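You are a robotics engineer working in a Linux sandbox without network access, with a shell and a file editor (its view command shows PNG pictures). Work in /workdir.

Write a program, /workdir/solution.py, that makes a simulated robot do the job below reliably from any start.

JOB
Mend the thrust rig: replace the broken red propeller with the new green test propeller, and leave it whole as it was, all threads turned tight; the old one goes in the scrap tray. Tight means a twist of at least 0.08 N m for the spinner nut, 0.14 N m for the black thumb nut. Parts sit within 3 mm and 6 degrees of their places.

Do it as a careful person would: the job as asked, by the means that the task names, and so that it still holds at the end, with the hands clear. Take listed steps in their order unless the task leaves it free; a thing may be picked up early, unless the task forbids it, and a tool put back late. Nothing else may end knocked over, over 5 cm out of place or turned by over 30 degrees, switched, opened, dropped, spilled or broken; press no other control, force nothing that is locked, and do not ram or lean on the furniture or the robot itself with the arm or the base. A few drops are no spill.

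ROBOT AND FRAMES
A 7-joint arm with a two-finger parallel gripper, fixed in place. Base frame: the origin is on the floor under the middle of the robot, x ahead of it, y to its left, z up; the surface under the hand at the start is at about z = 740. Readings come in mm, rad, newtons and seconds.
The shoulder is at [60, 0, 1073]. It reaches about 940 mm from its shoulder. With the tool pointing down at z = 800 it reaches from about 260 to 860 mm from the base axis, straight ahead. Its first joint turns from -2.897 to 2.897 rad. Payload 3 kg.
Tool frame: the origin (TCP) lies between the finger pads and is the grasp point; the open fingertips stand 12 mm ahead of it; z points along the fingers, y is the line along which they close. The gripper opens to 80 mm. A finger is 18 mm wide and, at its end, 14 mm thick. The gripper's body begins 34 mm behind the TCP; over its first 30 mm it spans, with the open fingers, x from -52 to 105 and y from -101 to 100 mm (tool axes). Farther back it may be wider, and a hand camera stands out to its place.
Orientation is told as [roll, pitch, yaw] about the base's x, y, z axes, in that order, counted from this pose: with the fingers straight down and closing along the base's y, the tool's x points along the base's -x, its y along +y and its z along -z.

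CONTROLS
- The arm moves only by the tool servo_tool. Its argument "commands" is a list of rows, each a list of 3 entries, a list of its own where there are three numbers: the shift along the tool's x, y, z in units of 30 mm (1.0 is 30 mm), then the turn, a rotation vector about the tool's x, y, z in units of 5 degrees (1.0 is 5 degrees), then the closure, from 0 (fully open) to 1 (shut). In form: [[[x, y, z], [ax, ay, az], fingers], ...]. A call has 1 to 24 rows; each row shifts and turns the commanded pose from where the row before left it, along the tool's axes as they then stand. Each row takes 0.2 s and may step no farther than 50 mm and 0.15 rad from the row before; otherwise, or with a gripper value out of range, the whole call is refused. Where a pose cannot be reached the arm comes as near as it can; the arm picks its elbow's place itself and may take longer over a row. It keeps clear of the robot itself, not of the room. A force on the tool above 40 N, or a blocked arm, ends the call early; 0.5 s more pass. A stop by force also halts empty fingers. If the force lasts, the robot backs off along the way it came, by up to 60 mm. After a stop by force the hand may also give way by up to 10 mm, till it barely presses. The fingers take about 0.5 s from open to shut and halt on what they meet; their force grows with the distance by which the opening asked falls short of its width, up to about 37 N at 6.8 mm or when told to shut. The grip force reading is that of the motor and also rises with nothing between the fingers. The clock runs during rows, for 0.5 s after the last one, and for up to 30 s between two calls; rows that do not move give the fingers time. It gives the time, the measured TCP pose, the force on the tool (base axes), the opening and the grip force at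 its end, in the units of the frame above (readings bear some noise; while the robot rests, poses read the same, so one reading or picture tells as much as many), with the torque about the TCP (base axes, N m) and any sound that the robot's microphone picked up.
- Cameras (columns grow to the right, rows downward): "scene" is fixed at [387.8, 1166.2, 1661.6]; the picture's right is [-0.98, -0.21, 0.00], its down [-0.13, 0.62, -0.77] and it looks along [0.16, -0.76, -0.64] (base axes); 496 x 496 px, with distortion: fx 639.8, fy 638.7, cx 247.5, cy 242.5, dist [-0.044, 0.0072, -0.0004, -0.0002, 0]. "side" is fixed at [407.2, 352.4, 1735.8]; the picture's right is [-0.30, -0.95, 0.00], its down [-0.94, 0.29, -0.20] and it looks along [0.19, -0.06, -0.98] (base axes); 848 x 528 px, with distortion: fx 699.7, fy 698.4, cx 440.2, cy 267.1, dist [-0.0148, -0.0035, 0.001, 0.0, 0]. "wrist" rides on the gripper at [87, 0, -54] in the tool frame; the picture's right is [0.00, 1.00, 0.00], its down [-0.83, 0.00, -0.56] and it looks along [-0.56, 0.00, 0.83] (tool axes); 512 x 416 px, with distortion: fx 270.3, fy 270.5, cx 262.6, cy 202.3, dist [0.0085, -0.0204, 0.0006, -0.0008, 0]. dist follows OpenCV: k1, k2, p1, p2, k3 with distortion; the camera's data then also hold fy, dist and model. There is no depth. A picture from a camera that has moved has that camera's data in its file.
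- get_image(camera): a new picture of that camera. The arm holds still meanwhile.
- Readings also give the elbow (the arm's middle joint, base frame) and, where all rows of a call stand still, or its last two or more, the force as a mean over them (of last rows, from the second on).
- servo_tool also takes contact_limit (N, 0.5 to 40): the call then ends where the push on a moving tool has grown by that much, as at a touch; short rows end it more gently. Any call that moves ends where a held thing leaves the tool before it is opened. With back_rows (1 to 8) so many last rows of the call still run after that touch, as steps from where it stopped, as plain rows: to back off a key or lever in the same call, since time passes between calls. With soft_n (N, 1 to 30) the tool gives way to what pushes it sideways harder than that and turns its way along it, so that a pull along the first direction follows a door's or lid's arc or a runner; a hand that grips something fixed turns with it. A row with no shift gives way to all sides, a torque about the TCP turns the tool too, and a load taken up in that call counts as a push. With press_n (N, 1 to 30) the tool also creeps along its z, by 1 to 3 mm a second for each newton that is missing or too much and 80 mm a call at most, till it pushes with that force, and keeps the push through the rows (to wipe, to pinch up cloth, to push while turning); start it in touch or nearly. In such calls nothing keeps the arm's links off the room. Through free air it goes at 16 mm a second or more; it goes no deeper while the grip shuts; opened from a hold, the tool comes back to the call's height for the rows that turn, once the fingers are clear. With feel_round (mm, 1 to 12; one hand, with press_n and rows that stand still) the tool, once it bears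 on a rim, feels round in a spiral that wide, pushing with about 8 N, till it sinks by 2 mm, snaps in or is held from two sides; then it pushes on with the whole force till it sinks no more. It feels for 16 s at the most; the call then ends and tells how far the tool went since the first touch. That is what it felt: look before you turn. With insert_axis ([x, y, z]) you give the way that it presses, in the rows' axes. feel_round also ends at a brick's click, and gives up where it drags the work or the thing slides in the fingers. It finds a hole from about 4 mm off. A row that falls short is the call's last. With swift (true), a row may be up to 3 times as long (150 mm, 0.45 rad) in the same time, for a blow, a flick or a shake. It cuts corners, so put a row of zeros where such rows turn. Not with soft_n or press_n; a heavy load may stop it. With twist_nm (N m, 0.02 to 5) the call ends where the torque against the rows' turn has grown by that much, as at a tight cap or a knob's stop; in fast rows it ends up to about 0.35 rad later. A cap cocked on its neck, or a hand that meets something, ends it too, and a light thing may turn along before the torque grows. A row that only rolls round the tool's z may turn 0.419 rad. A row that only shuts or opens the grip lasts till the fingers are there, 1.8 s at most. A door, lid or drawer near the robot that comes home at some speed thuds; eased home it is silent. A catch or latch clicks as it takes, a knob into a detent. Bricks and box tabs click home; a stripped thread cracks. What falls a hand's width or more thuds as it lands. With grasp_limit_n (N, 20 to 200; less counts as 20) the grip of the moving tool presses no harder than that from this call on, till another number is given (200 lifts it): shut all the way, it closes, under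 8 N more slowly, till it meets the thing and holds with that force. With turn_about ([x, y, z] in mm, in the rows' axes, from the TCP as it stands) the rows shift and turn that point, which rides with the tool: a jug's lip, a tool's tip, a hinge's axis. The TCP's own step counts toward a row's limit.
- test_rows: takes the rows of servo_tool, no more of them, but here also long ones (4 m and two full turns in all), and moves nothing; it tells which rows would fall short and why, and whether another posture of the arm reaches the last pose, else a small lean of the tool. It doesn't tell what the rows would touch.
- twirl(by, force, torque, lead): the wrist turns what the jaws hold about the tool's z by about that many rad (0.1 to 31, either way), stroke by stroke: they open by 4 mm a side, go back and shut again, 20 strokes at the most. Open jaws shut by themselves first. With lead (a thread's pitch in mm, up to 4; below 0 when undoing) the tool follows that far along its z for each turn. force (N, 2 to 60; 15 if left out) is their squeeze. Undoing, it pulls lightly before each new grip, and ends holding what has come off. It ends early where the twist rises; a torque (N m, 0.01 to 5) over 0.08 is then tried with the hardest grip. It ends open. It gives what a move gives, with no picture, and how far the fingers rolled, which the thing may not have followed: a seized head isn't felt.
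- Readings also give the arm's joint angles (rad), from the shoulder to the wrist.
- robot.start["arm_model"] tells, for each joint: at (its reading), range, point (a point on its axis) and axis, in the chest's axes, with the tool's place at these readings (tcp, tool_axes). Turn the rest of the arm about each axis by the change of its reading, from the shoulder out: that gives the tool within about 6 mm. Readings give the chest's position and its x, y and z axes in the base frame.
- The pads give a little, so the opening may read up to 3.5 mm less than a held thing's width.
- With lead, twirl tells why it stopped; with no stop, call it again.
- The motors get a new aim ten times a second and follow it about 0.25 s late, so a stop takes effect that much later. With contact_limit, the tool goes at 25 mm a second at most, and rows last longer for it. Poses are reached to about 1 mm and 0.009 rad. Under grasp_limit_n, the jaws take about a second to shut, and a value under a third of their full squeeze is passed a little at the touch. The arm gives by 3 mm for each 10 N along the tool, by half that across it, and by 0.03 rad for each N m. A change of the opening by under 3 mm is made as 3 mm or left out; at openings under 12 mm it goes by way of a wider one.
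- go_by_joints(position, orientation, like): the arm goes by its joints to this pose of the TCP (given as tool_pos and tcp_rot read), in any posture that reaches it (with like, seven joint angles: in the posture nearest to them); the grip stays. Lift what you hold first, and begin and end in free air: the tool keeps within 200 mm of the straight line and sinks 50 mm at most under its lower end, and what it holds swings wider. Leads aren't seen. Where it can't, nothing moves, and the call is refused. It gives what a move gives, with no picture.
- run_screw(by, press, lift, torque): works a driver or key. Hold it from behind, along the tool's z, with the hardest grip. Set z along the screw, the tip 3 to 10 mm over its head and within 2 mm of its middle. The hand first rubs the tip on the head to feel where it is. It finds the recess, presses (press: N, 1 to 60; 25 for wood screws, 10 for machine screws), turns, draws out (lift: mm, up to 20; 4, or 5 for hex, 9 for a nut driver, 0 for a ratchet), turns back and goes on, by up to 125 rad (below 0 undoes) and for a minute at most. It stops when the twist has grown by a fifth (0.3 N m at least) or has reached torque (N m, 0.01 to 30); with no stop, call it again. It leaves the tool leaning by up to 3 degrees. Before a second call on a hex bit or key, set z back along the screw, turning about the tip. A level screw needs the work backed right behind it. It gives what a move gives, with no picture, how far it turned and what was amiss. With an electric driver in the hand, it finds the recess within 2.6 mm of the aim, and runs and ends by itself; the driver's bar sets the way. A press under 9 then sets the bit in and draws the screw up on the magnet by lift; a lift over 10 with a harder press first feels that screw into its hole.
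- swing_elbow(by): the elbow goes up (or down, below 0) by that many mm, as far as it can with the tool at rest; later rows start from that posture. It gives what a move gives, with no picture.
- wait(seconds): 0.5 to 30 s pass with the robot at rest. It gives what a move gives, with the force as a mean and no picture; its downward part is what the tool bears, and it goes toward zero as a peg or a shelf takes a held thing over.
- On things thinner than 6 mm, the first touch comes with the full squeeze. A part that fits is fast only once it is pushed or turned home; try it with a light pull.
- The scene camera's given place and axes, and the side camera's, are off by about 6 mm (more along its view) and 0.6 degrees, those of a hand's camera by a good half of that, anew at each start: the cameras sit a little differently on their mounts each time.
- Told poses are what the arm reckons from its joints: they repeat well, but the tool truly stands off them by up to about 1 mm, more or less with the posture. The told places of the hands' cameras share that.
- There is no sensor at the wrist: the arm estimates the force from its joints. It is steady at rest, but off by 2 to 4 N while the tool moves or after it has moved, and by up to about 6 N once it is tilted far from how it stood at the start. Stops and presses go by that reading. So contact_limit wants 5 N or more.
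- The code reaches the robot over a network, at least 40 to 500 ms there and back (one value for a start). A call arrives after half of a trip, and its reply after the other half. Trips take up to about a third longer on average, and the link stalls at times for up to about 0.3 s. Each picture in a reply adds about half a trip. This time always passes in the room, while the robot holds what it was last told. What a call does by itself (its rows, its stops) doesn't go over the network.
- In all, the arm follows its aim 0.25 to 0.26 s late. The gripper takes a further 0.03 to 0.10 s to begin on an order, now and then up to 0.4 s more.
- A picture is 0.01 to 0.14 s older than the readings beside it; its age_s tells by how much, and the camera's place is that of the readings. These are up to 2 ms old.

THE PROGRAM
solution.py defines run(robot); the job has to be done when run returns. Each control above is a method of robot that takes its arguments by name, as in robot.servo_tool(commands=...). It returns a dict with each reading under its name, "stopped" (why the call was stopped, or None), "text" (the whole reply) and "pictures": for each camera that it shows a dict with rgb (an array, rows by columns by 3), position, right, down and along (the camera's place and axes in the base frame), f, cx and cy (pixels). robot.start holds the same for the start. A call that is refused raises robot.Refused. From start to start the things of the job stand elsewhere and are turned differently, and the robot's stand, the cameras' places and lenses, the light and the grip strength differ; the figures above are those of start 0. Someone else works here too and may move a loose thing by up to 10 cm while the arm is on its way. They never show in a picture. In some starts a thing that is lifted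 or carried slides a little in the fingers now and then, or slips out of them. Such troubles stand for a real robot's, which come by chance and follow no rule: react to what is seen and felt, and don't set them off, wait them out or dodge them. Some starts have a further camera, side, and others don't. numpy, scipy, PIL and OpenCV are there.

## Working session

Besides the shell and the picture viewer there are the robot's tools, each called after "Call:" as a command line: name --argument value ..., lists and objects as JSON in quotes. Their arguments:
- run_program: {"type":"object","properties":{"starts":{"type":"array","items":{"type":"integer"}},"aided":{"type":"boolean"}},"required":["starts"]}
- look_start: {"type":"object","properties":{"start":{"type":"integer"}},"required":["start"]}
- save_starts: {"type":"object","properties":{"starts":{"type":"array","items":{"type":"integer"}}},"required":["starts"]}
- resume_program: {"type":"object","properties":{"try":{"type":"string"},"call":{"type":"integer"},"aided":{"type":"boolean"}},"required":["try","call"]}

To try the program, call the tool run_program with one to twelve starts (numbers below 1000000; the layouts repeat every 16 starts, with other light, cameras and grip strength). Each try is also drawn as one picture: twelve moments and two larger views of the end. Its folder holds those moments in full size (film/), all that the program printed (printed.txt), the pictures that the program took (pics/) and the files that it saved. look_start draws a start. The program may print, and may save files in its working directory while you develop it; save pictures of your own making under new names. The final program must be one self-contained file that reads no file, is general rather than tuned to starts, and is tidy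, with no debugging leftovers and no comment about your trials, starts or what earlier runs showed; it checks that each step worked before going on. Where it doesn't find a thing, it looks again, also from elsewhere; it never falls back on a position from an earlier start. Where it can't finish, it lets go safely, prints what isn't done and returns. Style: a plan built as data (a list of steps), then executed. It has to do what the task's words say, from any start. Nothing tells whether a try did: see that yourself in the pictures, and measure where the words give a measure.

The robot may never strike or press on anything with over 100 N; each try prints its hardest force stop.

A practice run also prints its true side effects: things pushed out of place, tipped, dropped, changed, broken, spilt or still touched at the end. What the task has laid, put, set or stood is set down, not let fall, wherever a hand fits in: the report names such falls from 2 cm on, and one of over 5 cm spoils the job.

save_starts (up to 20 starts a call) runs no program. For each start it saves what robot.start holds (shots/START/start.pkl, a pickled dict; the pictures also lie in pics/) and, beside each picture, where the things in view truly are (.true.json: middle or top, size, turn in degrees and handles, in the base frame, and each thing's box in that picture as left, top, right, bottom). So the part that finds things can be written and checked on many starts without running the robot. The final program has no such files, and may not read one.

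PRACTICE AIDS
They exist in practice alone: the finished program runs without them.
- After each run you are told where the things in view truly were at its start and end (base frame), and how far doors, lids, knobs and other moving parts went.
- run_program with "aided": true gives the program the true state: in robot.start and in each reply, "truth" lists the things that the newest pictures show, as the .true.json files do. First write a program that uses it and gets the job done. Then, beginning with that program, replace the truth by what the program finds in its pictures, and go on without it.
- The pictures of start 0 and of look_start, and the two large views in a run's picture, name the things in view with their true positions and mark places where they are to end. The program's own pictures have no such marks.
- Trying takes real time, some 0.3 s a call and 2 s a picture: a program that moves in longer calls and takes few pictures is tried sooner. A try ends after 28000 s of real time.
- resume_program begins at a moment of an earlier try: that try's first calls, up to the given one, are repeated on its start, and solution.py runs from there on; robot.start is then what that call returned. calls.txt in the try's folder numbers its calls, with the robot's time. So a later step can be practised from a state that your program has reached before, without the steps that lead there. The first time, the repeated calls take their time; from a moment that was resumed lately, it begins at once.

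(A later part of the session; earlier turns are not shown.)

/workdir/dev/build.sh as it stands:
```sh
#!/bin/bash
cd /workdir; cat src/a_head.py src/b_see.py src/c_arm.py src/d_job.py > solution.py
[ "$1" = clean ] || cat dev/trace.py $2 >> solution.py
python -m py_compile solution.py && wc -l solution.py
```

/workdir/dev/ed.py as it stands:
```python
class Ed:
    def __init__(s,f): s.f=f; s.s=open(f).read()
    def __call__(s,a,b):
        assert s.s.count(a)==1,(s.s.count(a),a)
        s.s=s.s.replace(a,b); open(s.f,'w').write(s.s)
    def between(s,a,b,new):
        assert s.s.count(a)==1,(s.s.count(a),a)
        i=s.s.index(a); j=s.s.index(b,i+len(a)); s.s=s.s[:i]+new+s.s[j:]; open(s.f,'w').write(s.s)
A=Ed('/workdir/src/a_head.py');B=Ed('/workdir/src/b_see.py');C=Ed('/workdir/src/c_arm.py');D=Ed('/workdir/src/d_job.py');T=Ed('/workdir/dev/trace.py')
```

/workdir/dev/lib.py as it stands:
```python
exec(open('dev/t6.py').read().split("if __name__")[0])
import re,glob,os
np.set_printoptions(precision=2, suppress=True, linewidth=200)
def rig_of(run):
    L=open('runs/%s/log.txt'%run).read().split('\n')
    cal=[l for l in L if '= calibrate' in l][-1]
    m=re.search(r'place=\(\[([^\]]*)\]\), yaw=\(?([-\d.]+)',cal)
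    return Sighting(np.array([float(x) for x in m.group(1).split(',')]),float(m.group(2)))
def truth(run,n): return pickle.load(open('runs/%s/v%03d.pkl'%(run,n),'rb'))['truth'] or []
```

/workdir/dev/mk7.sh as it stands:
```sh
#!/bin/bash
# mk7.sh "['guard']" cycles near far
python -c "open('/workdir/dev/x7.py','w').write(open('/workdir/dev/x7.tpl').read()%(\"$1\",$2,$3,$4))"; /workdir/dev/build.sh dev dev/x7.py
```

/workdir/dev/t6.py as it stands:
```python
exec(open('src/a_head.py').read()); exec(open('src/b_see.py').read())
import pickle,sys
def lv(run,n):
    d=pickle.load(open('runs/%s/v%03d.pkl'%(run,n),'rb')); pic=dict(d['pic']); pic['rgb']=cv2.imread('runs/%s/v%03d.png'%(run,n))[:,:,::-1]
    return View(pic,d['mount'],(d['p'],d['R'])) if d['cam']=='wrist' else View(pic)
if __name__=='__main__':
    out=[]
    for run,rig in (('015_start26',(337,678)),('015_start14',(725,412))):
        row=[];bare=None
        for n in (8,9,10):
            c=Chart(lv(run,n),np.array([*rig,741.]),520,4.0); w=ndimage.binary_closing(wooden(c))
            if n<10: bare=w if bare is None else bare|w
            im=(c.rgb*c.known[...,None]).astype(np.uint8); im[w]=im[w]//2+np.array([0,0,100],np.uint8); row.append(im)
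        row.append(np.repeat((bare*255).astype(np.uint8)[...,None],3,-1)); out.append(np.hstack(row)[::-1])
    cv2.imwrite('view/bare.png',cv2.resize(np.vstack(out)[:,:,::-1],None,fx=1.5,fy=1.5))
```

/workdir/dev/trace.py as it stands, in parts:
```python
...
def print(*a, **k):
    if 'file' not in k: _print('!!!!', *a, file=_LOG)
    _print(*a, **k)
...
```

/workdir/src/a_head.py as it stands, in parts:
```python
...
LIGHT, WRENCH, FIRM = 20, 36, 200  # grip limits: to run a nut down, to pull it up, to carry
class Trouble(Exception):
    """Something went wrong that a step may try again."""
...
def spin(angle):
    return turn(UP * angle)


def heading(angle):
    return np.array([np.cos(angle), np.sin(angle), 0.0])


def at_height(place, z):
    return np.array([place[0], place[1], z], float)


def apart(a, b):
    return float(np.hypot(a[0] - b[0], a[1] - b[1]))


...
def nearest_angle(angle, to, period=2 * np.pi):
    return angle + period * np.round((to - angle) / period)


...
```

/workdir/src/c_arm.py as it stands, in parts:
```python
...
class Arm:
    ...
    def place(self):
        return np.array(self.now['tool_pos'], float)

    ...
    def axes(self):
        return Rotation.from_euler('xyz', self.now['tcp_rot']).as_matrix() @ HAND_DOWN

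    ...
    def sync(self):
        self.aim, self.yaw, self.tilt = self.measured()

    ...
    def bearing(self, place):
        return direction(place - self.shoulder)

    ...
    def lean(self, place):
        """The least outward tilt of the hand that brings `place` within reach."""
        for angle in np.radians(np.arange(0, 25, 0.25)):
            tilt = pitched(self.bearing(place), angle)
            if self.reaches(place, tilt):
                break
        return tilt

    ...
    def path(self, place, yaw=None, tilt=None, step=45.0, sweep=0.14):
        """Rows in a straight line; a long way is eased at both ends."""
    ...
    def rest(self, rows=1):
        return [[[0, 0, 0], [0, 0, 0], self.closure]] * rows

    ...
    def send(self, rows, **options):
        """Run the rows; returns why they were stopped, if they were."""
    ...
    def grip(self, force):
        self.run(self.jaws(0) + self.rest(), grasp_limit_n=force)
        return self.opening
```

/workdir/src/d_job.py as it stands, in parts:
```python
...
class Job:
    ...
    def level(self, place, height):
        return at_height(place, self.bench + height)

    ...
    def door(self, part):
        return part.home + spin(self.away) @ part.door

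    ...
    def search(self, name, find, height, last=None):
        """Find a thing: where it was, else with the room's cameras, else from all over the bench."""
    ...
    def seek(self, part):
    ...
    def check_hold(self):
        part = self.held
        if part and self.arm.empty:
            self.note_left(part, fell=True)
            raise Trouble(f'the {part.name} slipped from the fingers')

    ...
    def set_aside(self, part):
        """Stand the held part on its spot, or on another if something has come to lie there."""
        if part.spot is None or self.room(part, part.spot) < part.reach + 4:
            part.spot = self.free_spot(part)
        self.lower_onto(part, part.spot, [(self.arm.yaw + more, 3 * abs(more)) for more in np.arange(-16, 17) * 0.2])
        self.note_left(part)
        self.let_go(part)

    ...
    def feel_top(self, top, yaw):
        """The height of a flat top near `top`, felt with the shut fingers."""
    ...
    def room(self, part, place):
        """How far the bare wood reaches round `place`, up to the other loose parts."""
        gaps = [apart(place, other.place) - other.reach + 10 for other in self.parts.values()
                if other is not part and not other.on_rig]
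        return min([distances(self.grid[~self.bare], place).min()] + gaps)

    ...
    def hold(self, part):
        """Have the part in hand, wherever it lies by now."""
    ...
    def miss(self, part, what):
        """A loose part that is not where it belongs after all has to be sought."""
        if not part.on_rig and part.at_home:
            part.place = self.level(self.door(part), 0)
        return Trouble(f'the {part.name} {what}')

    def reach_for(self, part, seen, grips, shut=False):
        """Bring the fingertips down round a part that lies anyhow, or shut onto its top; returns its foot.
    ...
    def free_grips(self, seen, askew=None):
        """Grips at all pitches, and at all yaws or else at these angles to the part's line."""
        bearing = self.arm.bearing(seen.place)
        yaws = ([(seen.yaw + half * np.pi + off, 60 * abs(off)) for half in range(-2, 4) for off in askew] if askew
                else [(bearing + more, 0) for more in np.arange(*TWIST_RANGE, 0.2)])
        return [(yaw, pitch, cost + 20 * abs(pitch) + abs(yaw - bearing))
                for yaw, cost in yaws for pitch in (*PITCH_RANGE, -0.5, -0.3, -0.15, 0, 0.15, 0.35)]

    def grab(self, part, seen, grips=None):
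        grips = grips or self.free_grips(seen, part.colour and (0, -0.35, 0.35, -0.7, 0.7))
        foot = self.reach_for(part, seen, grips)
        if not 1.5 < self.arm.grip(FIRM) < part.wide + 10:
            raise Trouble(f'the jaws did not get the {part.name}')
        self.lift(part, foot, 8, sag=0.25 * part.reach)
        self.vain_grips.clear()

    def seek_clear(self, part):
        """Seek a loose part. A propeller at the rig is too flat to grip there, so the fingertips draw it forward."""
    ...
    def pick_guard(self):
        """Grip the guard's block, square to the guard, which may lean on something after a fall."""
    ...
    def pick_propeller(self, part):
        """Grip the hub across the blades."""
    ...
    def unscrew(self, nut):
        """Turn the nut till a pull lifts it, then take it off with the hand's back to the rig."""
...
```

View /workdir/view/a.png

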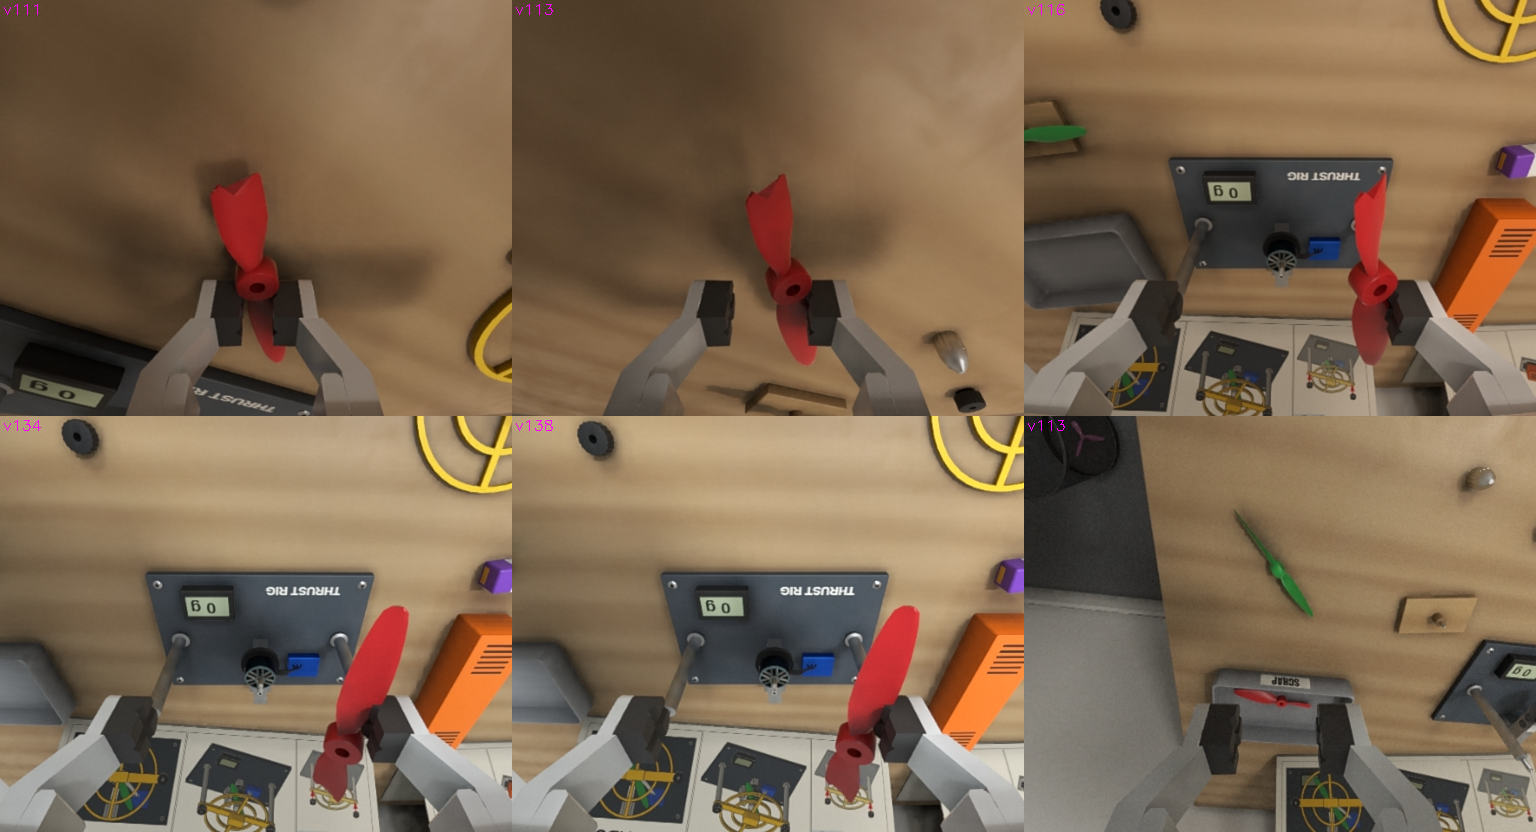

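```bash
cd /workdir; cat > dev/t15.py <<'E'
import sys
exec(open('dev/lib.py').read())
rows=[]
for d in sorted(glob.glob('runs/%s_*'%sys.argv[1])):
    run=d[5:]; L=open(d+'/log.txt').read().split('\n'); rig=rig_of(run)
    f=nearest_angle(rig.yaw+np.pi/2,np.arctan2(rig.place[1],rig.place[0]-60),np.pi)
    loc=lambda p:(spin(-f)@(np.array(p,float)-at_height(rig.place,740))).round().astype(int).tolist()
    kind=[l for l in L if 'DROPAT' in l]
    if not kind: continue
    key='red' if 'red' in kind[0] else 'green'
    def find(rng):
        for j in rng:
            m=re.search(r' v(\d\d\d) ',L[j])
            if m:
                for t in truth(run,int(m.group(1))):
                    if key in t['name']: return t
    for i,l in enumerate(L):
        if 'press=' in l and 'press=' not in L[i-1]:
            a,b=find(range(i,0,-1)),find(range(i,len(L)))
            j=i-1
            while '=' in L[j][:14]: j-=1
            m=re.search(r'\[([^\]]*)\] y([-\d.]+) \[([^\]]*)\]',L[j]); p=[float(x) for x in m.group(1).split()]; yaw=float(m.group(2)); tl=np.radians([float(x) for x in m.group(3).split()]+[0])
            rows.append((round(np.linalg.norm(tl),2),loc(a['centre']),round(a['yaw']-np.degrees(f))%180,a['tilt'],'hand',loc(p),'yaw %.1f'%nearest_angle(yaw-f,0),'->',loc(b['centre']),b['tilt'],'STOP' if 'passed its' in l else ''))
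for r in sorted(rows): print(*r)
E
python dev/t15.py 029 | awk 'NR%2==0' | sed 's/, /,/g'
```

```text
0.0 [-141,23,7] 33 90 hand [-126,33,20] yaw 0.1 -> [-164,18,5] 180 
0.0 [-123,-8,4] 141 0 hand [-121,-10,22] yaw 0.6 -> [-152,-9,4] 0 
0.0 [-121,22,4] 66 0 hand [-124,18,21] yaw 0.7 -> [-144,21,4] 0 
0.0 [-112,-2,5] 48 175 hand [-112,-2,23] yaw 0.7 -> [-145,-2,5] 180 
0.0 [-110,6,5] 62 180 hand [-113,3,22] yaw 0.1 -> [-145,6,5] 180 
0.0 [-109,5,5] 63 180 hand [-110,2,21] yaw 0.7 -> [-148,4,5] 180 
0.0 [-107,41,4] 64 0 hand [-111,37,21] yaw 0.7 -> [-147,42,4] 0 
0.0 [-105,0,7] 12 175 hand [-105,0,24] yaw 0.6 -> [-123,3,4] 180 STOP
0.0 [-100,-9,7] 55 26 hand [-97,-5,24] yaw 0.4 -> [-150,-6,4] 0 
0.0 [-100,39,5] 113 180 hand [-98,32,21] yaw 0.5 -> [-152,39,5] 180 
0.0 [-98,-13,4] 71 0 hand [-101,-18,21] yaw 0.5 -> [-146,-13,4] 0 
0.0 [-97,-6,4] 98 0 hand [-97,-11,22] yaw 0.3 -> [-148,-6,4] 0 
0.0 [-95,12,8] 22 23 hand [-90,14,22] yaw 0.6 -> [-151,4,4] 0 
0.0 [-94,15,8] 39 24 hand [-91,15,24] yaw 0.7 -> [-147,15,4] 0 
0.0 [-93,13,4] 87 0 hand [-94,7,21] yaw 0.6 -> [-148,13,4] 0 
0.0 [-90,42,8] 39 149 hand [-82,46,28] yaw 0.4 -> [-135,57,5] 180 
0.0 [-88,-28,7] 81 90 hand [-83,-11,20] yaw -0.3 -> [-143,21,7] 90 
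0.0 [-85,14,8] 42 31 hand [-79,18,28] yaw 0.5 -> [-144,27,4] 0 
0.0 [-84,45,8] 67 31 hand [-81,49,28] yaw 0.3 -> [-147,50,4] 0 
0.0 [-84,78,8] 56 27 hand [-82,78,26] yaw 0.2 -> [-151,85,4] 0 
0.0 [-82,-22,5] 91 180 hand [-80,-29,21] yaw 0.0 -> [-147,-22,5] 180 
0.0 [-81,-14,9] 60 145 hand [-77,-12,27] yaw -0.7 -> [-141,14,5] 180 
0.0 [-67,61,13] 16 180 hand [-64,61,29] yaw -0.3 -> [-125,65,5] 180 
0.0 [-60,-15,13] 46 180 hand [-66,-18,32] yaw 1.2 -> [-60,-12,13] 180 
0.0 [-55,-8,13] 39 180 hand [-55,-11,32] yaw -3.1 -> [-55,-9,12] 180 STOP
0.0 [-53,5,13] 44 180 hand [-55,4,29] yaw 3.1 -> [-82,11,9] 156 
0.0 [-51,16,13] 55 180 hand [-53,12,29] yaw -3.1 -> [-81,18,9] 153 
0.0 [-49,42,13] 29 180 hand [-51,41,30] yaw 3.0 -> [-128,55,5] 180 
0.01 [-126,14,4] 131 0 hand [-122,12,21] yaw 0.6 -> [-152,13,4] 0 
0.01 [-124,40,7] 36 90 hand [-120,43,27] yaw 0.7 -> [-153,40,7] 90 
0.01 [-106,-20,7] 27 25 hand [-101,-18,27] yaw 0.3 -> [-142,-13,4] 0 
0.01 [-100,40,7] 38 25 hand [-96,42,25] yaw 0.5 -> [-114,44,6] 4 STOP
0.01 [-50,8,12] 35 0 hand [-51,6,28] yaw -3.0 -> [-98,14,8] 9 STOP
0.15 [-82,-6,9] 42 146 hand [-78,-1,27] yaw -0.3 -> [-112,-2,5] 175 
0.15 [-81,-2,9] 43 32 hand [-78,1,29] yaw 0.5 -> [-137,12,4] 0 
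0.15 [-73,1,12] 39 13 hand [-69,2,30] yaw 0.3 -> [-126,33,4] 0 
0.15 [-65,11,13] 78 180 hand [-65,5,30] yaw 0.1 -> [-93,13,4] 0 
0.15 [-57,4,12] 35 0 hand [-60,2,30] yaw 0.0 -> [-94,15,8] 24 STOP
0.16 [-67,12,12] 48 0 hand [-69,8,30] yaw 0.3 -> [-109,20,4] 0 
0.3 [-40,1,12] 35 0 hand [-41,0,30] yaw 3.1 -> [-60,1,12] 0 
0.3 [-39,80,15] 167 152 hand [-40,81,32] yaw 2.4 -> [-126,66,5] 175 
0.35 [-60,1,12] 29 0 hand [-61,1,30] yaw -0.1 -> [-66,1,12] 0 
0.35 [-45,0,12] 36 0 hand [-49,0,31] yaw -0.2 -> [-61,-5,12] 0 
0.5 [-60,-12,13] 44 180 hand [-62,-13,32] yaw 2.4 -> [-81,-14,9] 145 
0.5 [-57,-5,12] 35 0 hand [-60,-4,29] yaw 2.8 -> [-60,-6,12] 0 
0.5 [-44,-10,13] 9 180 hand [-51,-11,32] yaw -3.1 -> [-105,0,7] 175 
0.51 [-81,0,9] 175 30 hand [-75,1,30] yaw -0.6 -> [-143,5,4] 0 
0.51 [-43,-10,13] 10 180 hand [-52,-11,35] yaw -0.0 -> [-44,-10,13] 180 
0.52 [-60,-14,13] 45 180 hand [-69,-16,30] yaw -0.4 -> [-61,-15,13] 180 
0.52 [-55,-9,12] 39 180 hand [-58,-11,32] yaw 0.0 -> [-59,-11,13] 180 
0.52 [-50,1,13] 39 180 hand [-53,0,32] yaw -0.4 -> [-55,-3,13] 180 
0.7 [-63,0,13] 36 180 hand [-65,1,32] yaw 2.6 -> [-82,-6,9] 146 STOP
0.7 [-60,-7,12] 32 0 hand [-64,-5,31] yaw 2.6 -> [-60,-7,12] 0 
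0.7 [-54,-4,15] 173 90 hand [-51,-7,35] yaw -2.7 -> [-84,9,10] 169 
0.7 [-19,35,15] 40 90 hand [-8,45,34] yaw 3.0 -> [-155,42,5] 180 
```

```bash
cd /workdir; cat > /tmp/e.py <<'E'
exec(open('dev/ed.py').read())
D.between("    def hold(self, part)","    def miss(self","""    def hold(self, part):
        \"\"\"Have the part in hand, wherever it lies by now; a propeller squarely by its hub.\"\"\"
        if self.held is part and not (part.colour and part.sag):
            self.check_hold()
        elif part is self.guard:
            self.pick_guard()
        elif part.colour:
            self.pick_propeller(part)
        elif part.at_home:
            self.unscrew(part)
        else:
            self.grab(part, self.seek(part))

""")
D("if not 1.5 < self.arm.grip(FIRM) < part.wide + 10:","if not 1.5 < self.arm.grip(LIGHT if part.colour else FIRM) < part.wide + 10:")
D.between("    def seek_clear(self","    def tip_over","""    def draw(self, part, seen, way):
        \"\"\"Press the shut fingertips on a propeller and draw it along the bench.\"\"\"
        arm = self.arm
        foot = self.reach_for(part, seen, self.free_grips(seen), shut=True)
        arm.send(arm.rest(5) + arm.path(arm.aim + way, step=4.0), press_n=7, insert_axis=(-arm.axes[2]).tolist())
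        arm.sync()
        part.place = self.level(foot + way, 0)

    def lay_free(self, part):
        \"\"\"See that a loose part lies on open wood, with room for the hand all round.\"\"\"
        back = heading(self.away)
        for _ in range(4):
            if part.at_home and not self.held:
                self.hold(part)
            if self.held:
                self.set_aside(part)
            seen = self.seek(part)
            at_rig = apart(seen.place, self.rig.place) < (135 if part.colour else 205)
            if not at_rig and self.room(part, seen.place) > 25 and not self.arm.lean(part.place).any():
                return seen
            if at_rig and part.colour:
                self.draw(part, seen, back * np.dot(self.door(part) - seen.place - back * 10, back))
            else:
                self.grab(part, seen)
        raise Trouble(f'the {part.name} does not lie free')

    def lay_flat(self, part):
        \"\"\"Feel whether a fallen propeller lies flat; one that stands on edge is drawn sideways to topple it.\"\"\"
        for _ in range(4):
            seen = self.lay_free(part)
            top = self.feel_top(self.level(seen.place, part.wide), self.arm.bearing(seen.place))
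            if top < self.bench + part.tall + 2.5:
                return seen
            aside = heading(seen.yaw + np.pi / 2) * 30
            self.draw(part, seen, max(aside, -aside, key=lambda way: self.room(part, seen.place + way)))
        raise Trouble(f'the {part.name} does not lie flat')

""")
D("seen = self.lay_free(part) if part.fell else self.seek(part)","seen = self.lay_flat(part) if part.fell else self.seek(part)")
D("""        if np.linalg.norm(part.lean) > 0.2:
            self.set_aside(part)
            self.hold(part)
""","")
E
python /tmp/e.py; sed -i 's/^        attempt(job, .recover %%d. %% n, Job.take_off, part.name)$/        attempt(job, "recover %%d" %% n, Job.take_off, part.name)/' dev/x7.tpl; dev/mk7.sh "['near thumb nut','far thumb nut','spinner nut','spinner nut','red propeller','green propeller']" 6 12 170
```

```text
1900 solution.py
```

Call:
run_program --starts '[16,17,18,19,20,21,22,24,25,26,30,31]' --aided true

```text
start 16: the program ran to its end; ended at 1327 s after 764 calls; force stops 1, the hardest at 40 N; side effects: none; picture: runs/030_start16/film.png
truly, at the start (base frame, mm): green test propeller middle [540.0, 96.0, 762.0], turned -78.0 degrees; propeller guard middle [625.0, 412.0, 850.0], turned -90.0 degrees; spinner nut middle [625.0, 412.0, 826.0], turned -90.0 degrees; black thumb nut middle [625.0, 330.0, 850.0], turned -90.0 degrees; black thumb nut middle [625.0, 494.0, 850.0], turned -90.0 degrees; broken red propeller middle [634.0, 418.0, 811.0], turned -145.0 degrees; scrap tray top [686.0, 221.0, 744.0], turned 92.0 degrees
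truly, at the end (base frame, mm): green test propeller middle [540.0, 96.0, 762.0], turned -78.0 degrees; propeller guard middle [412.0, 240.0, 751.0], turned -90.0 degrees; spinner nut middle [587.0, 406.0, 758.0], turned 141.0 degrees; black thumb nut middle [469.0, 560.0, 746.0], turned -175.0 degrees; black thumb nut middle [395.0, 501.0, 746.0], turned 179.0 degrees; broken red propeller middle [634.0, 418.0, 811.0], turned -145.0 degrees; scrap tray top [686.0, 221.0, 744.0], turned 92.0 degrees
DROP 0 spinner nut [-155.    0.   33.] [([-156, 0, 10], 174, 0)]
  ok 100 s [([-264, -20, 10], 174, 0)]
DROP 1 spinner nut [-160.   -0.   33.] [([-160, 0, 10], 169, 0)]
  ok 100 s [([-264, -19, 10], 168, 0)]
DROP 2 spinner nut [-44.  -0. 104.] [([-44, 0, 18], 162, 0)]
recover 2: the jaws did not get the spinner nut
recover 2: the jaws did not get the spinner nut
recover 2: the jaws did not get the spinner nut
recover 2: the jaws did not get the spinner nut
recover 2: the spinner nut is not to be seen
recover 2: the spinner nut is not to be seen
recover 2: the spinner nut is not to be seen
recover 2: the spinner nut is not to be seen
Stopped at "drops": GiveUp('8 tries failed').
Not done: drops.

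start 17: the program ran to its end; ended at 1004 s after 589 calls; force stops 0; side effects: none; picture: runs/030_start17/film.png
truly, at the start (base frame, mm): green test propeller middle [681.0, 66.0, 762.0], turned -111.0 degrees; propeller guard middle [675.0, 412.0, 850.0], turned -90.0 degrees; spinner nut middle [675.0, 412.0, 826.0], turned -90.0 degrees; black thumb nut middle [675.0, 330.0, 850.0], turned -90.0 degrees; black thumb nut middle [675.0, 494.0, 850.0], turned -90.0 degrees; broken red propeller middle [684.0, 418.0, 811.0], turned -145.0 degrees; scrap tray top [579.0, 241.0, 744.0], turned -177.0 degrees; propeller peg middle [681.0, 66.0, 753.0], turned -111.0 degrees; scrap tray middle [579.0, 241.0, 755.0], turned -177.0 degrees
truly, at the end (base frame, mm): green test propeller middle [681.0, 66.0, 762.0], turned -111.0 degrees; propeller guard middle [675.0, 412.0, 850.0], turned -90.0 degrees; spinner nut middle [675.0, 412.0, 826.0], turned -90.0 degrees; black thumb nut middle [444.0, 328.0, 746.0], turned -178.0 degrees; black thumb nut middle [407.0, 416.0, 746.0], turned 175.0 degrees; broken red propeller middle [684.0, 418.0, 811.0], turned -145.0 degrees; scrap tray top [579.0, 241.0, 744.0], turned -177.0 degrees; scrap tray middle [579.0, 241.0, 755.0], turned -177.0 degrees; timer battery middle [600.0, 640.0, 751.0], turned -82.0 degrees; timer cover middle [748.0, 642.0, 758.0], turned 0.0 degrees
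DROP 0 far thumb nut [-120.   81.   27.] [([-231, -85, 5], -178, 0), ([-119, 81, 5], 179, 0)]
  ok 97 s [([-231, -85, 5], -178, 0)]
DROP 1 far thumb nut [-65.  82. 103.] [([-231, -85, 5], -178, 0), ([-66, 82, 13], 179, 0)]
  ok 114 s [([-231, -85, 5], -178, 0)]
DROP 2 far thumb nut [-111.   82.   72.] [([-231, -85, 5], -178, 0), ([-111, 82, 5], 165, 0)]
  ok 96 s [([-231, -85, 5], -178, 0)]
DROP 3 far thumb nut [-117.   81.   31.] [([-231, -85, 5], -178, 0), ([-117, 81, 5], 166, 0)]
aside: the far thumb nut slipped from the fingers
^^^^^^^^^^^^^^^^^^^^^^^^^^^^^^^^^^^^^^^^^^^^^^^^^^^^^^
  File "solution.py", line 1049, in lower_onto
    self.carry(pose, yaw, tilt)
    ~~~~~~~~~~^^^^^^^^^^^^^^^^^
  File "solution.py", line 836, in carry
    while arm.aim[2] < self.bench + self.clear_height(solids, arm.aim, arm.yaw, arm.tilt) - 12:
                                    ~~~~~~~~~~~~~~~~~^^^^^^^^^^^^^^^^^^^^^^^^^^^^^^^^^^^^
  File "solution.py", line 815, in clear_height
    foot = orientation(yaw, tilt) @ part.in_hand
                                    ^^^^^^^^^^^^
AttributeError: 'NoneType' object has no attribute 'in_hand'

^^^^^^^^^^^^^^^^^^^^^^^^^^^^^^^^^^^^^^^^^^^^^^^^^^^^^^
  File "solution.py", line 1049, in lower_onto
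    self.carry(pose, yaw, tilt)
    ~~~~~~~~~~^^^^^^^^^^^^^^^^^
  File "solution.py", line 836, in carry
    while arm.aim[2] < self.bench + self.clear_height(solids, arm.aim, arm.yaw, arm.tilt) - 12:
                                    ~~~~~~~~~~~~~~~~~^^^^^^^^^^^^^^^^^^^^^^^^^^^^^^^^^^^^
  File "solution.py", line 815, in clear_height
    foot = orientation(yaw, tilt) @ part.in_hand
                                    ^^^^^^^^^^^^
AttributeError: 'NoneType' object has no attribute 'in_hand'

Stopped at "drops": AttributeError("'NoneType' object has no attribute 'in_hand'").
Not done: drops.

start 18: the program ran to its end; ended at 1747 s after 888 calls; force stops 0; side effects: none; picture: runs/030_start18/film.png
truly, at the start (base frame, mm): green test propeller middle [630.0, 231.0, 762.0], turned -81.0 degrees; propeller guard middle [725.0, 412.0, 850.0], turned -90.0 degrees; spinner nut middle [725.0, 412.0, 826.0], turned -90.0 degrees; black thumb nut middle [725.0, 330.0, 850.0], turned -90.0 degrees; black thumb nut middle [725.0, 494.0, 850.0], turned -90.0 degrees; broken red propeller middle [734.0, 418.0, 811.0], turned -145.0 degrees; scrap tray top [790.0, 90.0, 744.0], turned -90.0 degrees
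truly, at the end (base frame, mm): green test propeller middle [630.0, 231.0, 762.0], turned -81.0 degrees; propeller guard middle [725.0, 412.0, 850.0], turned -90.0 degrees; spinner nut middle [725.0, 412.0, 826.0], turned -90.0 degrees; black thumb nut middle [526.0, 303.0, 746.0], turned -177.0 degrees; black thumb nut middle [466.0, 377.0, 746.0], turned 32.0 degrees; broken red propeller middle [734.0, 418.0, 811.0], turned -145.0 degrees; scrap tray top [790.0, 90.0, 744.0], turned -90.0 degrees; propeller peg middle [630.0, 231.0, 753.0], turned -81.0 degrees; timer battery middle [650.0, 640.0, 751.0], turned -82.0 degrees; timer cover middle [798.0, 642.0, 758.0], turned 0.0 degrees; scrap tray middle [790.0, 90.0, 755.0], turned -90.0 degrees
DROP 0 far thumb nut [-131.   83.   32.] [([-199, -109, 5], -177, 0), ([-172, 84, 5], -107, 180)]
  ok 121 s [([-199, -109, 5], -177, 0)]
DROP 1 far thumb nut [-122.   82.   32.] [([-199, -109, 5], -177, 0), ([-129, 92, 9], -88, 90)]
  ok 265 s [([-199, -109, 5], -177, 0)]
DROP 2 far thumb nut [-27.  81. 142.] [([-199, -109, 5], -177, 0), ([-121, 44, 5], 117, 0)]
  ok 126 s [([-199, -109, 5], -177, 0)]
DROP 3 far thumb nut [-154.   82.   32.] [([-199, -109, 5], -177, 0), ([-191, 82, 5], 87, 180)]
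  ok 113 s []
DROP 4 far thumb nut [-72.  81. 101.] [([-199, -109, 5], -177, 0), ([-235, 77, 5], -150, 180)]
  ok 122 s [([-199, -109, 5], -177, 0)]
DROP 5 far thumb nut [-39.  83. 132.] [([-199, -109, 5], -177, 0), ([-105, 143, 5], 32, 180)]
  ok 129 s [([-199, -109, 5], -177, 0)]
The rig is mended.

start 19: the program ran to its end; ended at 2460 s after 1255 calls; force stops 7, the hardest at 40 N; side effects: none; picture: runs/030_start19/film.png
truly, at the start (base frame, mm): green test propeller middle [508.0, 259.0, 762.0], turned -116.0 degrees; propeller guard middle [675.0, 462.0, 850.0], turned -90.0 degrees; spinner nut middle [675.0, 462.0, 826.0], turned -90.0 degrees; black thumb nut middle [675.0, 380.0, 850.0], turned -90.0 degrees; black thumb nut middle [675.0, 544.0, 850.0], turned -90.0 degrees; broken red propeller middle [684.0, 468.0, 811.0], turned -145.0 degrees; scrap tray top [740.0, 140.0, 744.0], turned -90.0 degrees
truly, at the end (base frame, mm): green test propeller middle [508.0, 259.0, 762.0], turned -116.0 degrees; propeller guard middle [436.0, 623.0, 751.0], turned -90.0 degrees; spinner nut middle [609.0, 167.0, 750.0], turned 176.0 degrees; black thumb nut middle [448.0, 374.0, 746.0], turned 178.0 degrees; black thumb nut middle [408.0, 459.0, 746.0], turned -66.0 degrees; broken red propeller middle [425.0, 117.0, 745.0], turned -88.0 degrees; scrap tray top [740.0, 140.0, 744.0], turned -90.0 degrees; propeller peg middle [508.0, 259.0, 753.0], turned -116.0 degrees; scrap tray middle [740.0, 140.0, 755.0], turned -90.0 degrees
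DROP 0 red propeller [-160.   -1.   27.] [([-151, 6, 3], -144, 0)]
  ok 66 s [([-244, -347, 3], -143, 0)]
DROP 1 red propeller [-35.  -1. 106.] [([-7, 54, 15], -164, 167)]
  ok 127 s [([-242, -363, 4], 151, 180)]
DROP 2 red propeller [-57.  -0. 106.] [([-48, 6, 12], -145, 180)]
  ok 127 s [([-245, -348, 4], -134, 180)]
DROP 3 red propeller [-58.   0. 105.] [([-49, 7, 11], -145, 180)]
  ok 133 s [([-243, -349, 4], -143, 180)]
DROP 4 red propeller [-167.    0.   27.] [([-159, 8, 3], -133, 180)]
  ok 68 s [([-244, -348, 4], -133, 180)]
DROP 5 red propeller [-24.  -0. 105.] [([-26, 86, 11], -61, 0)]
recover 5: stopped in row 2: the force on the tool changed by as much as was asked; the commanded pose now lies on the row's line, as far along as the tool got
recover 5: the red propeller does not lie free
recover 5: the red propeller does not lie free
recover 5: the red propeller does not lie free
recover 5: the red propeller does not lie free
recover 5: stopped in row 2: the force on the tool changed by as much as was asked; the commanded pose now lies on the row's line, as far along as the tool got
  ok 1030 s [([-250, -345, 4], -88, 180)]
The rig is mended.

start 20: the program ran to its end; ended at 2054 s after 980 calls; force stops 3, the hardest at 40 N; side effects: none; picture: runs/030_start20/film.png
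truly, at the start (base frame, mm): green test propeller middle [528.0, 253.0, 762.0], turned -72.0 degrees; propeller guard middle [675.0, 462.0, 850.0], turned -90.0 degrees; spinner nut middle [675.0, 462.0, 826.0], turned -90.0 degrees; black thumb nut middle [675.0, 380.0, 850.0], turned -90.0 degrees; black thumb nut middle [675.0, 544.0, 850.0], turned -90.0 degrees; broken red propeller middle [684.0, 468.0, 811.0], turned -145.0 degrees; scrap tray top [740.0, 140.0, 744.0], turned -90.0 degrees; propeller peg middle [528.0, 253.0, 753.0], turned -72.0 degrees
truly, at the end (base frame, mm): green test propeller middle [528.0, 253.0, 762.0], turned -72.0 degrees; propeller guard middle [440.0, 621.0, 751.0], turned -90.0 degrees; spinner nut middle [402.0, 291.0, 750.0], turned 176.0 degrees; black thumb nut middle [464.0, 363.0, 746.0], turned -179.0 degrees; black thumb nut middle [411.0, 437.0, 746.0], turned -85.0 degrees; broken red propeller middle [416.0, 107.0, 744.0], turned 40.0 degrees; scrap tray top [740.0, 140.0, 744.0], turned -90.0 degrees; propeller peg middle [528.0, 253.0, 753.0], turned -72.0 degrees; scrap tray middle [740.0, 140.0, 755.0], turned -90.0 degrees
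DROP 0 red propeller [-27.   0. 106.] [([-38, 50, 11], -156, 0)]
  ok 129 s [([-245, -341, 3], -145, 0)]
DROP 1 red propeller [-86.  -0.  70.] [([-80, 10, 7], -123, 30)]
  ok 117 s [([-247, -339, 3], -123, 0)]
DROP 2 red propeller [-34.  -0. 106.] [([-82, 62, 8], 149, 167)]
  ok 125 s [([-243, -356, 4], 143, 180)]
DROP 3 red propeller [-46.  -0. 106.] [([-37, 6, 11], -144, 180)]
recover 3: the red propeller does not lie free
  ok 243 s [([-244, -340, 4], -131, 180)]
DROP 4 red propeller [-37.  -0. 107.] [([-57, 107, 8], 84, 27)]
recover 4: the red propeller slipped from the fingers
  ok 180 s [([-248, -360, 3], 107, 0)]
DROP 5 red propeller [-49.  -0. 106.] [([-57, -7, 11], 36, 0)]
  ok 199 s [([-260, -355, 3], 40, 0)]
The rig is mended.

start 21: the program ran to its end; ended at 1781 s after 857 calls; force stops 0; side effects: none; picture: runs/030_start21/film.png
truly, at the start (base frame, mm): green test propeller middle [651.0, 120.0, 762.0], turned -92.0 degrees; propeller guard middle [725.0, 412.0, 850.0], turned -90.0 degrees; spinner nut middle [725.0, 412.0, 826.0], turned -90.0 degrees; black thumb nut middle [725.0, 330.0, 850.0], turned -90.0 degrees; black thumb nut middle [725.0, 494.0, 850.0], turned -90.0 degrees; broken red propeller middle [734.0, 418.0, 811.0], turned -145.0 degrees; scrap tray top [790.0, 90.0, 744.0], turned -90.0 degrees
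truly, at the end (base frame, mm): green test propeller middle [651.0, 120.0, 762.0], turned -92.0 degrees; propeller guard middle [502.0, 582.0, 751.0], turned -91.0 degrees; spinner nut middle [457.0, 415.0, 750.0], turned 174.0 degrees; black thumb nut middle [577.0, 256.0, 746.0], turned -180.0 degrees; black thumb nut middle [506.0, 321.0, 746.0], turned -90.0 degrees; broken red propeller middle [461.0, 204.0, 744.0], turned -108.0 degrees; scrap tray top [790.0, 90.0, 744.0], turned -90.0 degrees; propeller peg middle [651.0, 120.0, 753.0], turned -92.0 degrees; scrap tray middle [790.0, 90.0, 755.0], turned -90.0 degrees
DROP 0 red propeller [-166.   -1.   27.] [([-160, 9, 3], -121, 0)]
  ok 73 s [([-257, -212, 3], -120, 0)]
DROP 1 red propeller [-40.   1. 106.] [([-48, 15, 14], 165, 90)]
  ok 155 s [([-253, -226, 3], 159, 0)]
DROP 2 red propeller [-146.   -0.   27.] [([-138, 11, 3], -151, 0)]
  ok 72 s [([-256, -211, 3], -150, 0)]
DROP 3 red propeller [-106.    0.   62.] [([-98, 7, 3], -114, 0)]
  ok 111 s [([-260, -211, 3], -114, 0)]
DROP 4 red propeller [-66.   0. 105.] [([-56, 6, 11], -146, 0)]
  ok 156 s [([-252, -216, 3], -159, 0)]
DROP 5 red propeller [-87.  -1.  70.] [([-76, 0, 8], -122, 33)]
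  ok 161 s [([-264, -209, 3], -108, 0)]
The rig is mended.

start 22: the program ran to its end; ended at 1373 s after 680 calls; force stops 0; side effects: none; picture: runs/030_start22/film.png
truly, at the start (base frame, mm): green test propeller middle [660.0, 73.0, 762.0], turned -91.0 degrees; propeller guard middle [725.0, 412.0, 850.0], turned -90.0 degrees; spinner nut middle [725.0, 412.0, 826.0], turned -90.0 degrees; black thumb nut middle [725.0, 330.0, 850.0], turned -90.0 degrees; black thumb nut middle [725.0, 494.0, 850.0], turned -90.0 degrees; broken red propeller middle [734.0, 418.0, 811.0], turned -145.0 degrees; scrap tray top [790.0, 90.0, 744.0], turned -90.0 degrees
truly, at the end (base frame, mm): green test propeller middle [660.0, 73.0, 762.0], turned -91.0 degrees; propeller guard middle [725.0, 412.0, 850.0], turned -90.0 degrees; spinner nut middle [725.0, 412.0, 826.0], turned -90.0 degrees; black thumb nut middle [549.0, 536.0, 746.0], turned 163.0 degrees; black thumb nut middle [725.0, 494.0, 850.0], turned -90.0 degrees; broken red propeller middle [734.0, 418.0, 811.0], turned -145.0 degrees; scrap tray top [790.0, 90.0, 744.0], turned -90.0 degrees; timer battery middle [650.0, 640.0, 751.0], turned -82.0 degrees; timer cover middle [798.0, 642.0, 758.0], turned 0.0 degrees; yellow receiver card middle [812.0, 848.0, 763.0], turned -90.0 degrees
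DROP 0 near thumb nut [ -40. -122.   77.] [([-40, -122, 4], -142, 0)]
recover 0: stopped in row 10: the held thing left the tool; the commanded pose is now the measured one
  ok 178 s [([-176, 124, 4], -103, 0)]
carry stopped in row 19: the held thing left the tool; the commanded pose is now the measured one
DROP 2 near thumb nut [ -20. -102.  138.] [([7, -159, 4], 62, 0)]
  ok 125 s [([-176, 124, 4], 61, 0)]
DROP 3 near thumb nut [ -42. -123.   78.] [([-43, -123, 4], 95, 0)]
  ok 120 s [([-176, 124, 4], 91, 0)]
DROP 4 near thumb nut [ -96. -178.   28.] [([-96, -178, 4], 126, 0)]
  ok 109 s [([-176, 124, 4], 126, 0)]
DROP 5 near thumb nut [ -64. -146.   77.] [([-64, -146, 4], 162, 0)]
  ok 120 s [([-177, 124, 4], 163, 0)]
The rig is mended.

start 24: the program ran to its end; ended at 1716 s after 831 calls; force stops 0; side effects: none; picture: runs/030_start24/film.png
truly, at the start (base frame, mm): green test propeller middle [593.0, 330.0, 762.0], turned -79.0 degrees; propeller guard middle [433.0, 592.0, 850.0], turned -45.0 degrees; spinner nut middle [433.0, 592.0, 826.0], turned -45.0 degrees; black thumb nut middle [491.0, 534.0, 850.0], turned -45.0 degrees; black thumb nut middle [375.0, 650.0, 850.0], turned -45.0 degrees; broken red propeller middle [435.0, 603.0, 811.0], turned -100.0 degrees; scrap tray top [707.0, 410.0, 744.0], turned -45.0 degrees
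truly, at the end (base frame, mm): 
DROP 0 far thumb nut [-76.  82.  78.] [([-175, -125, 5], -179, 0), ([-219, 58, 5], -9, 0)]
  ok 121 s [([-175, -125, 5], -179, 0)]
DROP 1 far thumb nut [-90.  82.  77.] [([-175, -125, 5], -179, 0), ([-89, 82, 5], -25, 0)]
  ok 144 s [([-175, -125, 5], -179, 0)]
DROP 2 far thumb nut [-107.   82.   76.] [([-175, -125, 5], -179, 0), ([-107, 81, 5], -37, 0)]
  ok 118 s [([-175, -125, 5], -179, 0)]
DROP 3 far thumb nut [-79.  82.  77.] [([-175, -125, 5], -179, 0), ([-193, 77, 5], -133, 180)]
recover 3: stopped in row 12: the held thing left the tool; the commanded pose is now the measured one
  ok 160 s [([-175, -125, 5], -179, 0)]
DROP 4 far thumb nut [-16.  83. 138.] [([-175, -125, 5], -179, 0), ([-94, 101, 5], -74, 180)]
recover 4: stopped in row 9: the held thing left the tool; the commanded pose is now the measured one
  ok 168 s [([-175, -125, 5], -179, 0)]
DROP 5 far thumb nut [-40.  82. 129.] [([-175, -125, 5], -179, 0), ([-40, 82, 13], -109, 180)]
  ok 144 s []
The rig is mended.

start 25: the program ran to its end; ended at 2041 s after 1066 calls; force stops 3, the hardest at 40 N; side effects: none; picture: runs/030_start25/film.png
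truly, at the start (base frame, mm): green test propeller middle [499.0, 103.0, 762.0], turned -96.0 degrees; propeller guard middle [625.0, 362.0, 850.0], turned -90.0 degrees; spinner nut middle [625.0, 362.0, 826.0], turned -90.0 degrees; black thumb nut middle [625.0, 280.0, 850.0], turned -90.0 degrees; black thumb nut middle [625.0, 444.0, 850.0], turned -90.0 degrees; broken red propeller middle [634.0, 368.0, 811.0], turned -145.0 degrees; scrap tray top [690.0, 40.0, 744.0], turned -90.0 degrees; timer battery middle [550.0, 590.0, 751.0], turned -82.0 degrees
truly, at the end (base frame, mm): 
DROP 0 green propeller [-168.    0.   28.] [([-167, 0, 3], -152, 0)]
recover 0: stopped in row 7: the held thing left the tool; the commanded pose is now the measured one
  ok 131 s [([-190, -380, 3], -164, 0)]
DROP 1 green propeller [-56.   1. 107.] [([-57, 0, 11], -144, 0)]
recover 1: the green propeller does not lie free
  ok 314 s [([-188, -385, 3], -136, 0)]
carry stopped in row 4: the held thing left the tool; the commanded pose is now the measured one
DROP 3 green propeller [-64.  -1. 106.] [([-64, 0, 11], -145, 0)]
recover 3: the green propeller does not lie free
  ok 312 s [([-195, -377, 3], -127, 0)]
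DROP 4 green propeller [-104.    0.   62.] [([-95, -20, 4], -70, 3)]
  ok 104 s [([-192, -380, 3], -72, 0)]
DROP 5 green propeller [-110.    0.   62.] [([-94, -3, 4], 103, 180)]
recover 5: stopped in row 7: the held thing left the tool; the commanded pose is now the measured one
  ok 174 s []
The rig is mended.

start 26: the program ran to its end; ended at 1578 s after 882 calls; force stops 0; side effects: none; picture: runs/030_start26/film.png
truly, at the start (base frame, mm): green test propeller middle [334.0, 398.0, 762.0], turned -70.0 degrees; propeller guard middle [292.0, 663.0, 850.0], turned -45.0 degrees; spinner nut middle [292.0, 663.0, 826.0], turned -45.0 degrees; black thumb nut middle [350.0, 605.0, 850.0], turned -45.0 degrees; black thumb nut middle [234.0, 721.0, 850.0], turned -45.0 degrees; broken red propeller middle [294.0, 674.0, 811.0], turned -100.0 degrees; scrap tray top [566.0, 481.0, 744.0], turned -45.0 degrees; propeller peg middle [334.0, 398.0, 753.0], turned -70.0 degrees; scrap tray middle [566.0, 481.0, 755.0], turned -45.0 degrees
truly, at the end (base frame, mm): green test propeller middle [472.0, 336.0, 744.0], turned 78.0 degrees; propeller guard middle [20.0, 634.0, 751.0], turned -45.0 degrees; spinner nut middle [140.0, 381.0, 750.0], turned -134.0 degrees; black thumb nut middle [214.0, 442.0, 746.0], turned -138.0 degrees; black thumb nut middle [107.0, 469.0, 746.0], turned -131.0 degrees; broken red propeller middle [553.0, 483.0, 748.0], turned -44.0 degrees; scrap tray top [566.0, 481.0, 744.0], turned -45.0 degrees; propeller peg middle [334.0, 398.0, 753.0], turned -70.0 degrees; scrap tray middle [566.0, 481.0, 755.0], turned -45.0 degrees
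DROP 0 green propeller [-67.  -1. 106.] [([-67, 1, 11], -146, 0)]
  ok 179 s [([-103, -359, 3], -134, 0)]
DROP 1 green propeller [-152.    0.   28.] [([-153, 0, 3], -156, 0)]
  ok 67 s [([-104, -358, 3], -156, 0)]
DROP 2 green propeller [-105.   -1.   62.] [([-95, -25, 3], -71, 0)]
  ok 103 s [([-102, -358, 3], -71, 0)]
DROP 3 green propeller [-108.   -1.   61.] [([-106, -7, 3], 61, 0)]
  ok 94 s [([-102, -358, 3], 61, 0)]
DROP 4 green propeller [-138.   -0.   62.] [([-138, -1, 3], 18, 0)]
  ok 64 s [([-104, -359, 3], 18, 0)]
DROP 5 green propeller [-143.   -0.   27.] [([-144, 0, 3], 33, 0)]
  ok 64 s [([-103, -357, 3], 33, 0)]
The rig is mended.

start 30: the program ran to its end; ended at 1465 s after 774 calls; force stops 0; side effects: none; picture: runs/030_start30/film.png
truly, at the start (base frame, mm): green test propeller middle [627.0, 192.0, 762.0], turned -84.0 degrees; propeller guard middle [725.0, 412.0, 850.0], turned -90.0 degrees; spinner nut middle [725.0, 412.0, 826.0], turned -90.0 degrees; black thumb nut middle [725.0, 330.0, 850.0], turned -90.0 degrees; black thumb nut middle [725.0, 494.0, 850.0], turned -90.0 degrees; broken red propeller middle [734.0, 418.0, 811.0], turned -145.0 degrees; scrap tray top [782.0, 176.0, 744.0], turned 98.0 degrees
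truly, at the end (base frame, mm): propeller guard middle [725.0, 412.0, 850.0], turned -90.0 degrees; spinner nut middle [725.0, 412.0, 826.0], turned -90.0 degrees; black thumb nut middle [541.0, 300.0, 746.0], turned -179.0 degrees; black thumb nut middle [561.0, 481.0, 750.0], turned -91.0 degrees; broken red propeller middle [734.0, 418.0, 811.0], turned -145.0 degrees; scrap tray top [782.0, 176.0, 744.0], turned 98.0 degrees; timer battery middle [650.0, 640.0, 751.0], turned -82.0 degrees; timer cover middle [798.0, 642.0, 758.0], turned 0.0 degrees; propeller peg middle [627.0, 192.0, 753.0], turned -84.0 degrees; scrap tray middle [782.0, 176.0, 755.0], turned 98.0 degrees; thrust rig leaflet middle [995.0, 322.0, 873.0], turned -93.0 degrees; yellow receiver card middle [812.0, 848.0, 763.0], turned -90.0 degrees
carry stopped in row 17: the held thing left the tool; the commanded pose is now the measured one
DROP 1 far thumb nut [-52.  81. 133.] [([-184, -112, 6], -179, 0), ([-138, 248, 6], -94, 0)]
  ok 136 s [([-184, -112, 6], -179, 0)]
DROP 2 far thumb nut [-24.  81. 142.] [([-184, -112, 6], -179, 0), ([-102, 81, 10], -95, 90)]
  ok 251 s []
take: the fingers felt nothing where they should
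DROP 3 far thumb nut [-124.   81.   31.] [([-184, -112, 6], -179, 0), ([-117, 80, 6], -21, 0)]
  ok 117 s [([-184, -112, 6], -179, 0)]
DROP 4 far thumb nut [-66.  82. 103.] [([-184, -112, 6], -179, 0), ([-107, 61, 6], -176, 0)]
  ok 118 s [([-184, -112, 6], -179, 0)]
carry stopped in row 5: the held thing left the tool; the commanded pose is now the measured one
The rig is mended.

start 31: the program ran to its end; ended at 1339 s after 744 calls; force stops 0; side effects: none; picture: runs/030_start31/film.png
truly, at the start (base frame, mm): green test propeller middle [500.0, 397.0, 762.0], turned -36.0 degrees; propeller guard middle [363.0, 663.0, 850.0], turned -45.0 degrees; spinner nut middle [363.0, 663.0, 826.0], turned -45.0 degrees; black thumb nut middle [421.0, 605.0, 850.0], turned -45.0 degrees; black thumb nut middle [305.0, 721.0, 850.0], turned -45.0 degrees; broken red propeller middle [365.0, 674.0, 811.0], turned -100.0 degrees; scrap tray top [636.0, 481.0, 744.0], turned -45.0 degrees
truly, at the end (base frame, mm): green test propeller middle [500.0, 397.0, 762.0], turned -36.0 degrees; propeller guard middle [363.0, 663.0, 850.0], turned -45.0 degrees; spinner nut middle [363.0, 663.0, 826.0], turned -45.0 degrees; black thumb nut middle [328.0, 451.0, 746.0], turned -135.0 degrees; black thumb nut middle [234.0, 442.0, 746.0], turned 139.0 degrees; broken red propeller middle [365.0, 674.0, 811.0], turned -100.0 degrees; scrap tray top [636.0, 481.0, 744.0], turned -45.0 degrees; propeller peg middle [500.0, 397.0, 753.0], turned -36.0 degrees; timer battery middle [148.0, 771.0, 751.0], turned -37.0 degrees; scrap tray middle [636.0, 481.0, 755.0], turned -45.0 degrees; timer cover middle [252.0, 877.0, 758.0], turned 45.0 degrees
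DROP 0 far thumb nut [-22.  81. 139.] [([-174, -126, 6], -180, 0), ([-21, 81, 14], -196, 0)]
  ok 130 s [([-174, -126, 6], -180, 0)]
carry stopped in row 11: the held thing left the tool; the commanded pose is now the measured one
DROP 2 far thumb nut [-113.   82.   32.] [([-174, -126, 6], -180, 0), ([-112, 81, 6], -220, 0)]
  ok 99 s [([-174, -126, 6], -180, 0)]
DROP 3 far thumb nut [-25.  82. 139.] [([-174, -126, 6], -180, 0), ([-24, 81, 14], 124, 0)]
  ok 120 s [([-174, -126, 6], -180, 0)]
DROP 4 far thumb nut [-90.  81.  77.] [([-174, -126, 6], -180, 0), ([-89, 81, 6], 110, 0)]
  ok 115 s [([-174, -126, 6], -180, 0)]
DROP 5 far thumb nut [-90.  82.  77.] [([-174, -126, 6], -180, 0), ([-89, 81, 6], 94, 0)]
  ok 121 s [([-174, -126, 6], -180, 0)]
The rig is mended.
```

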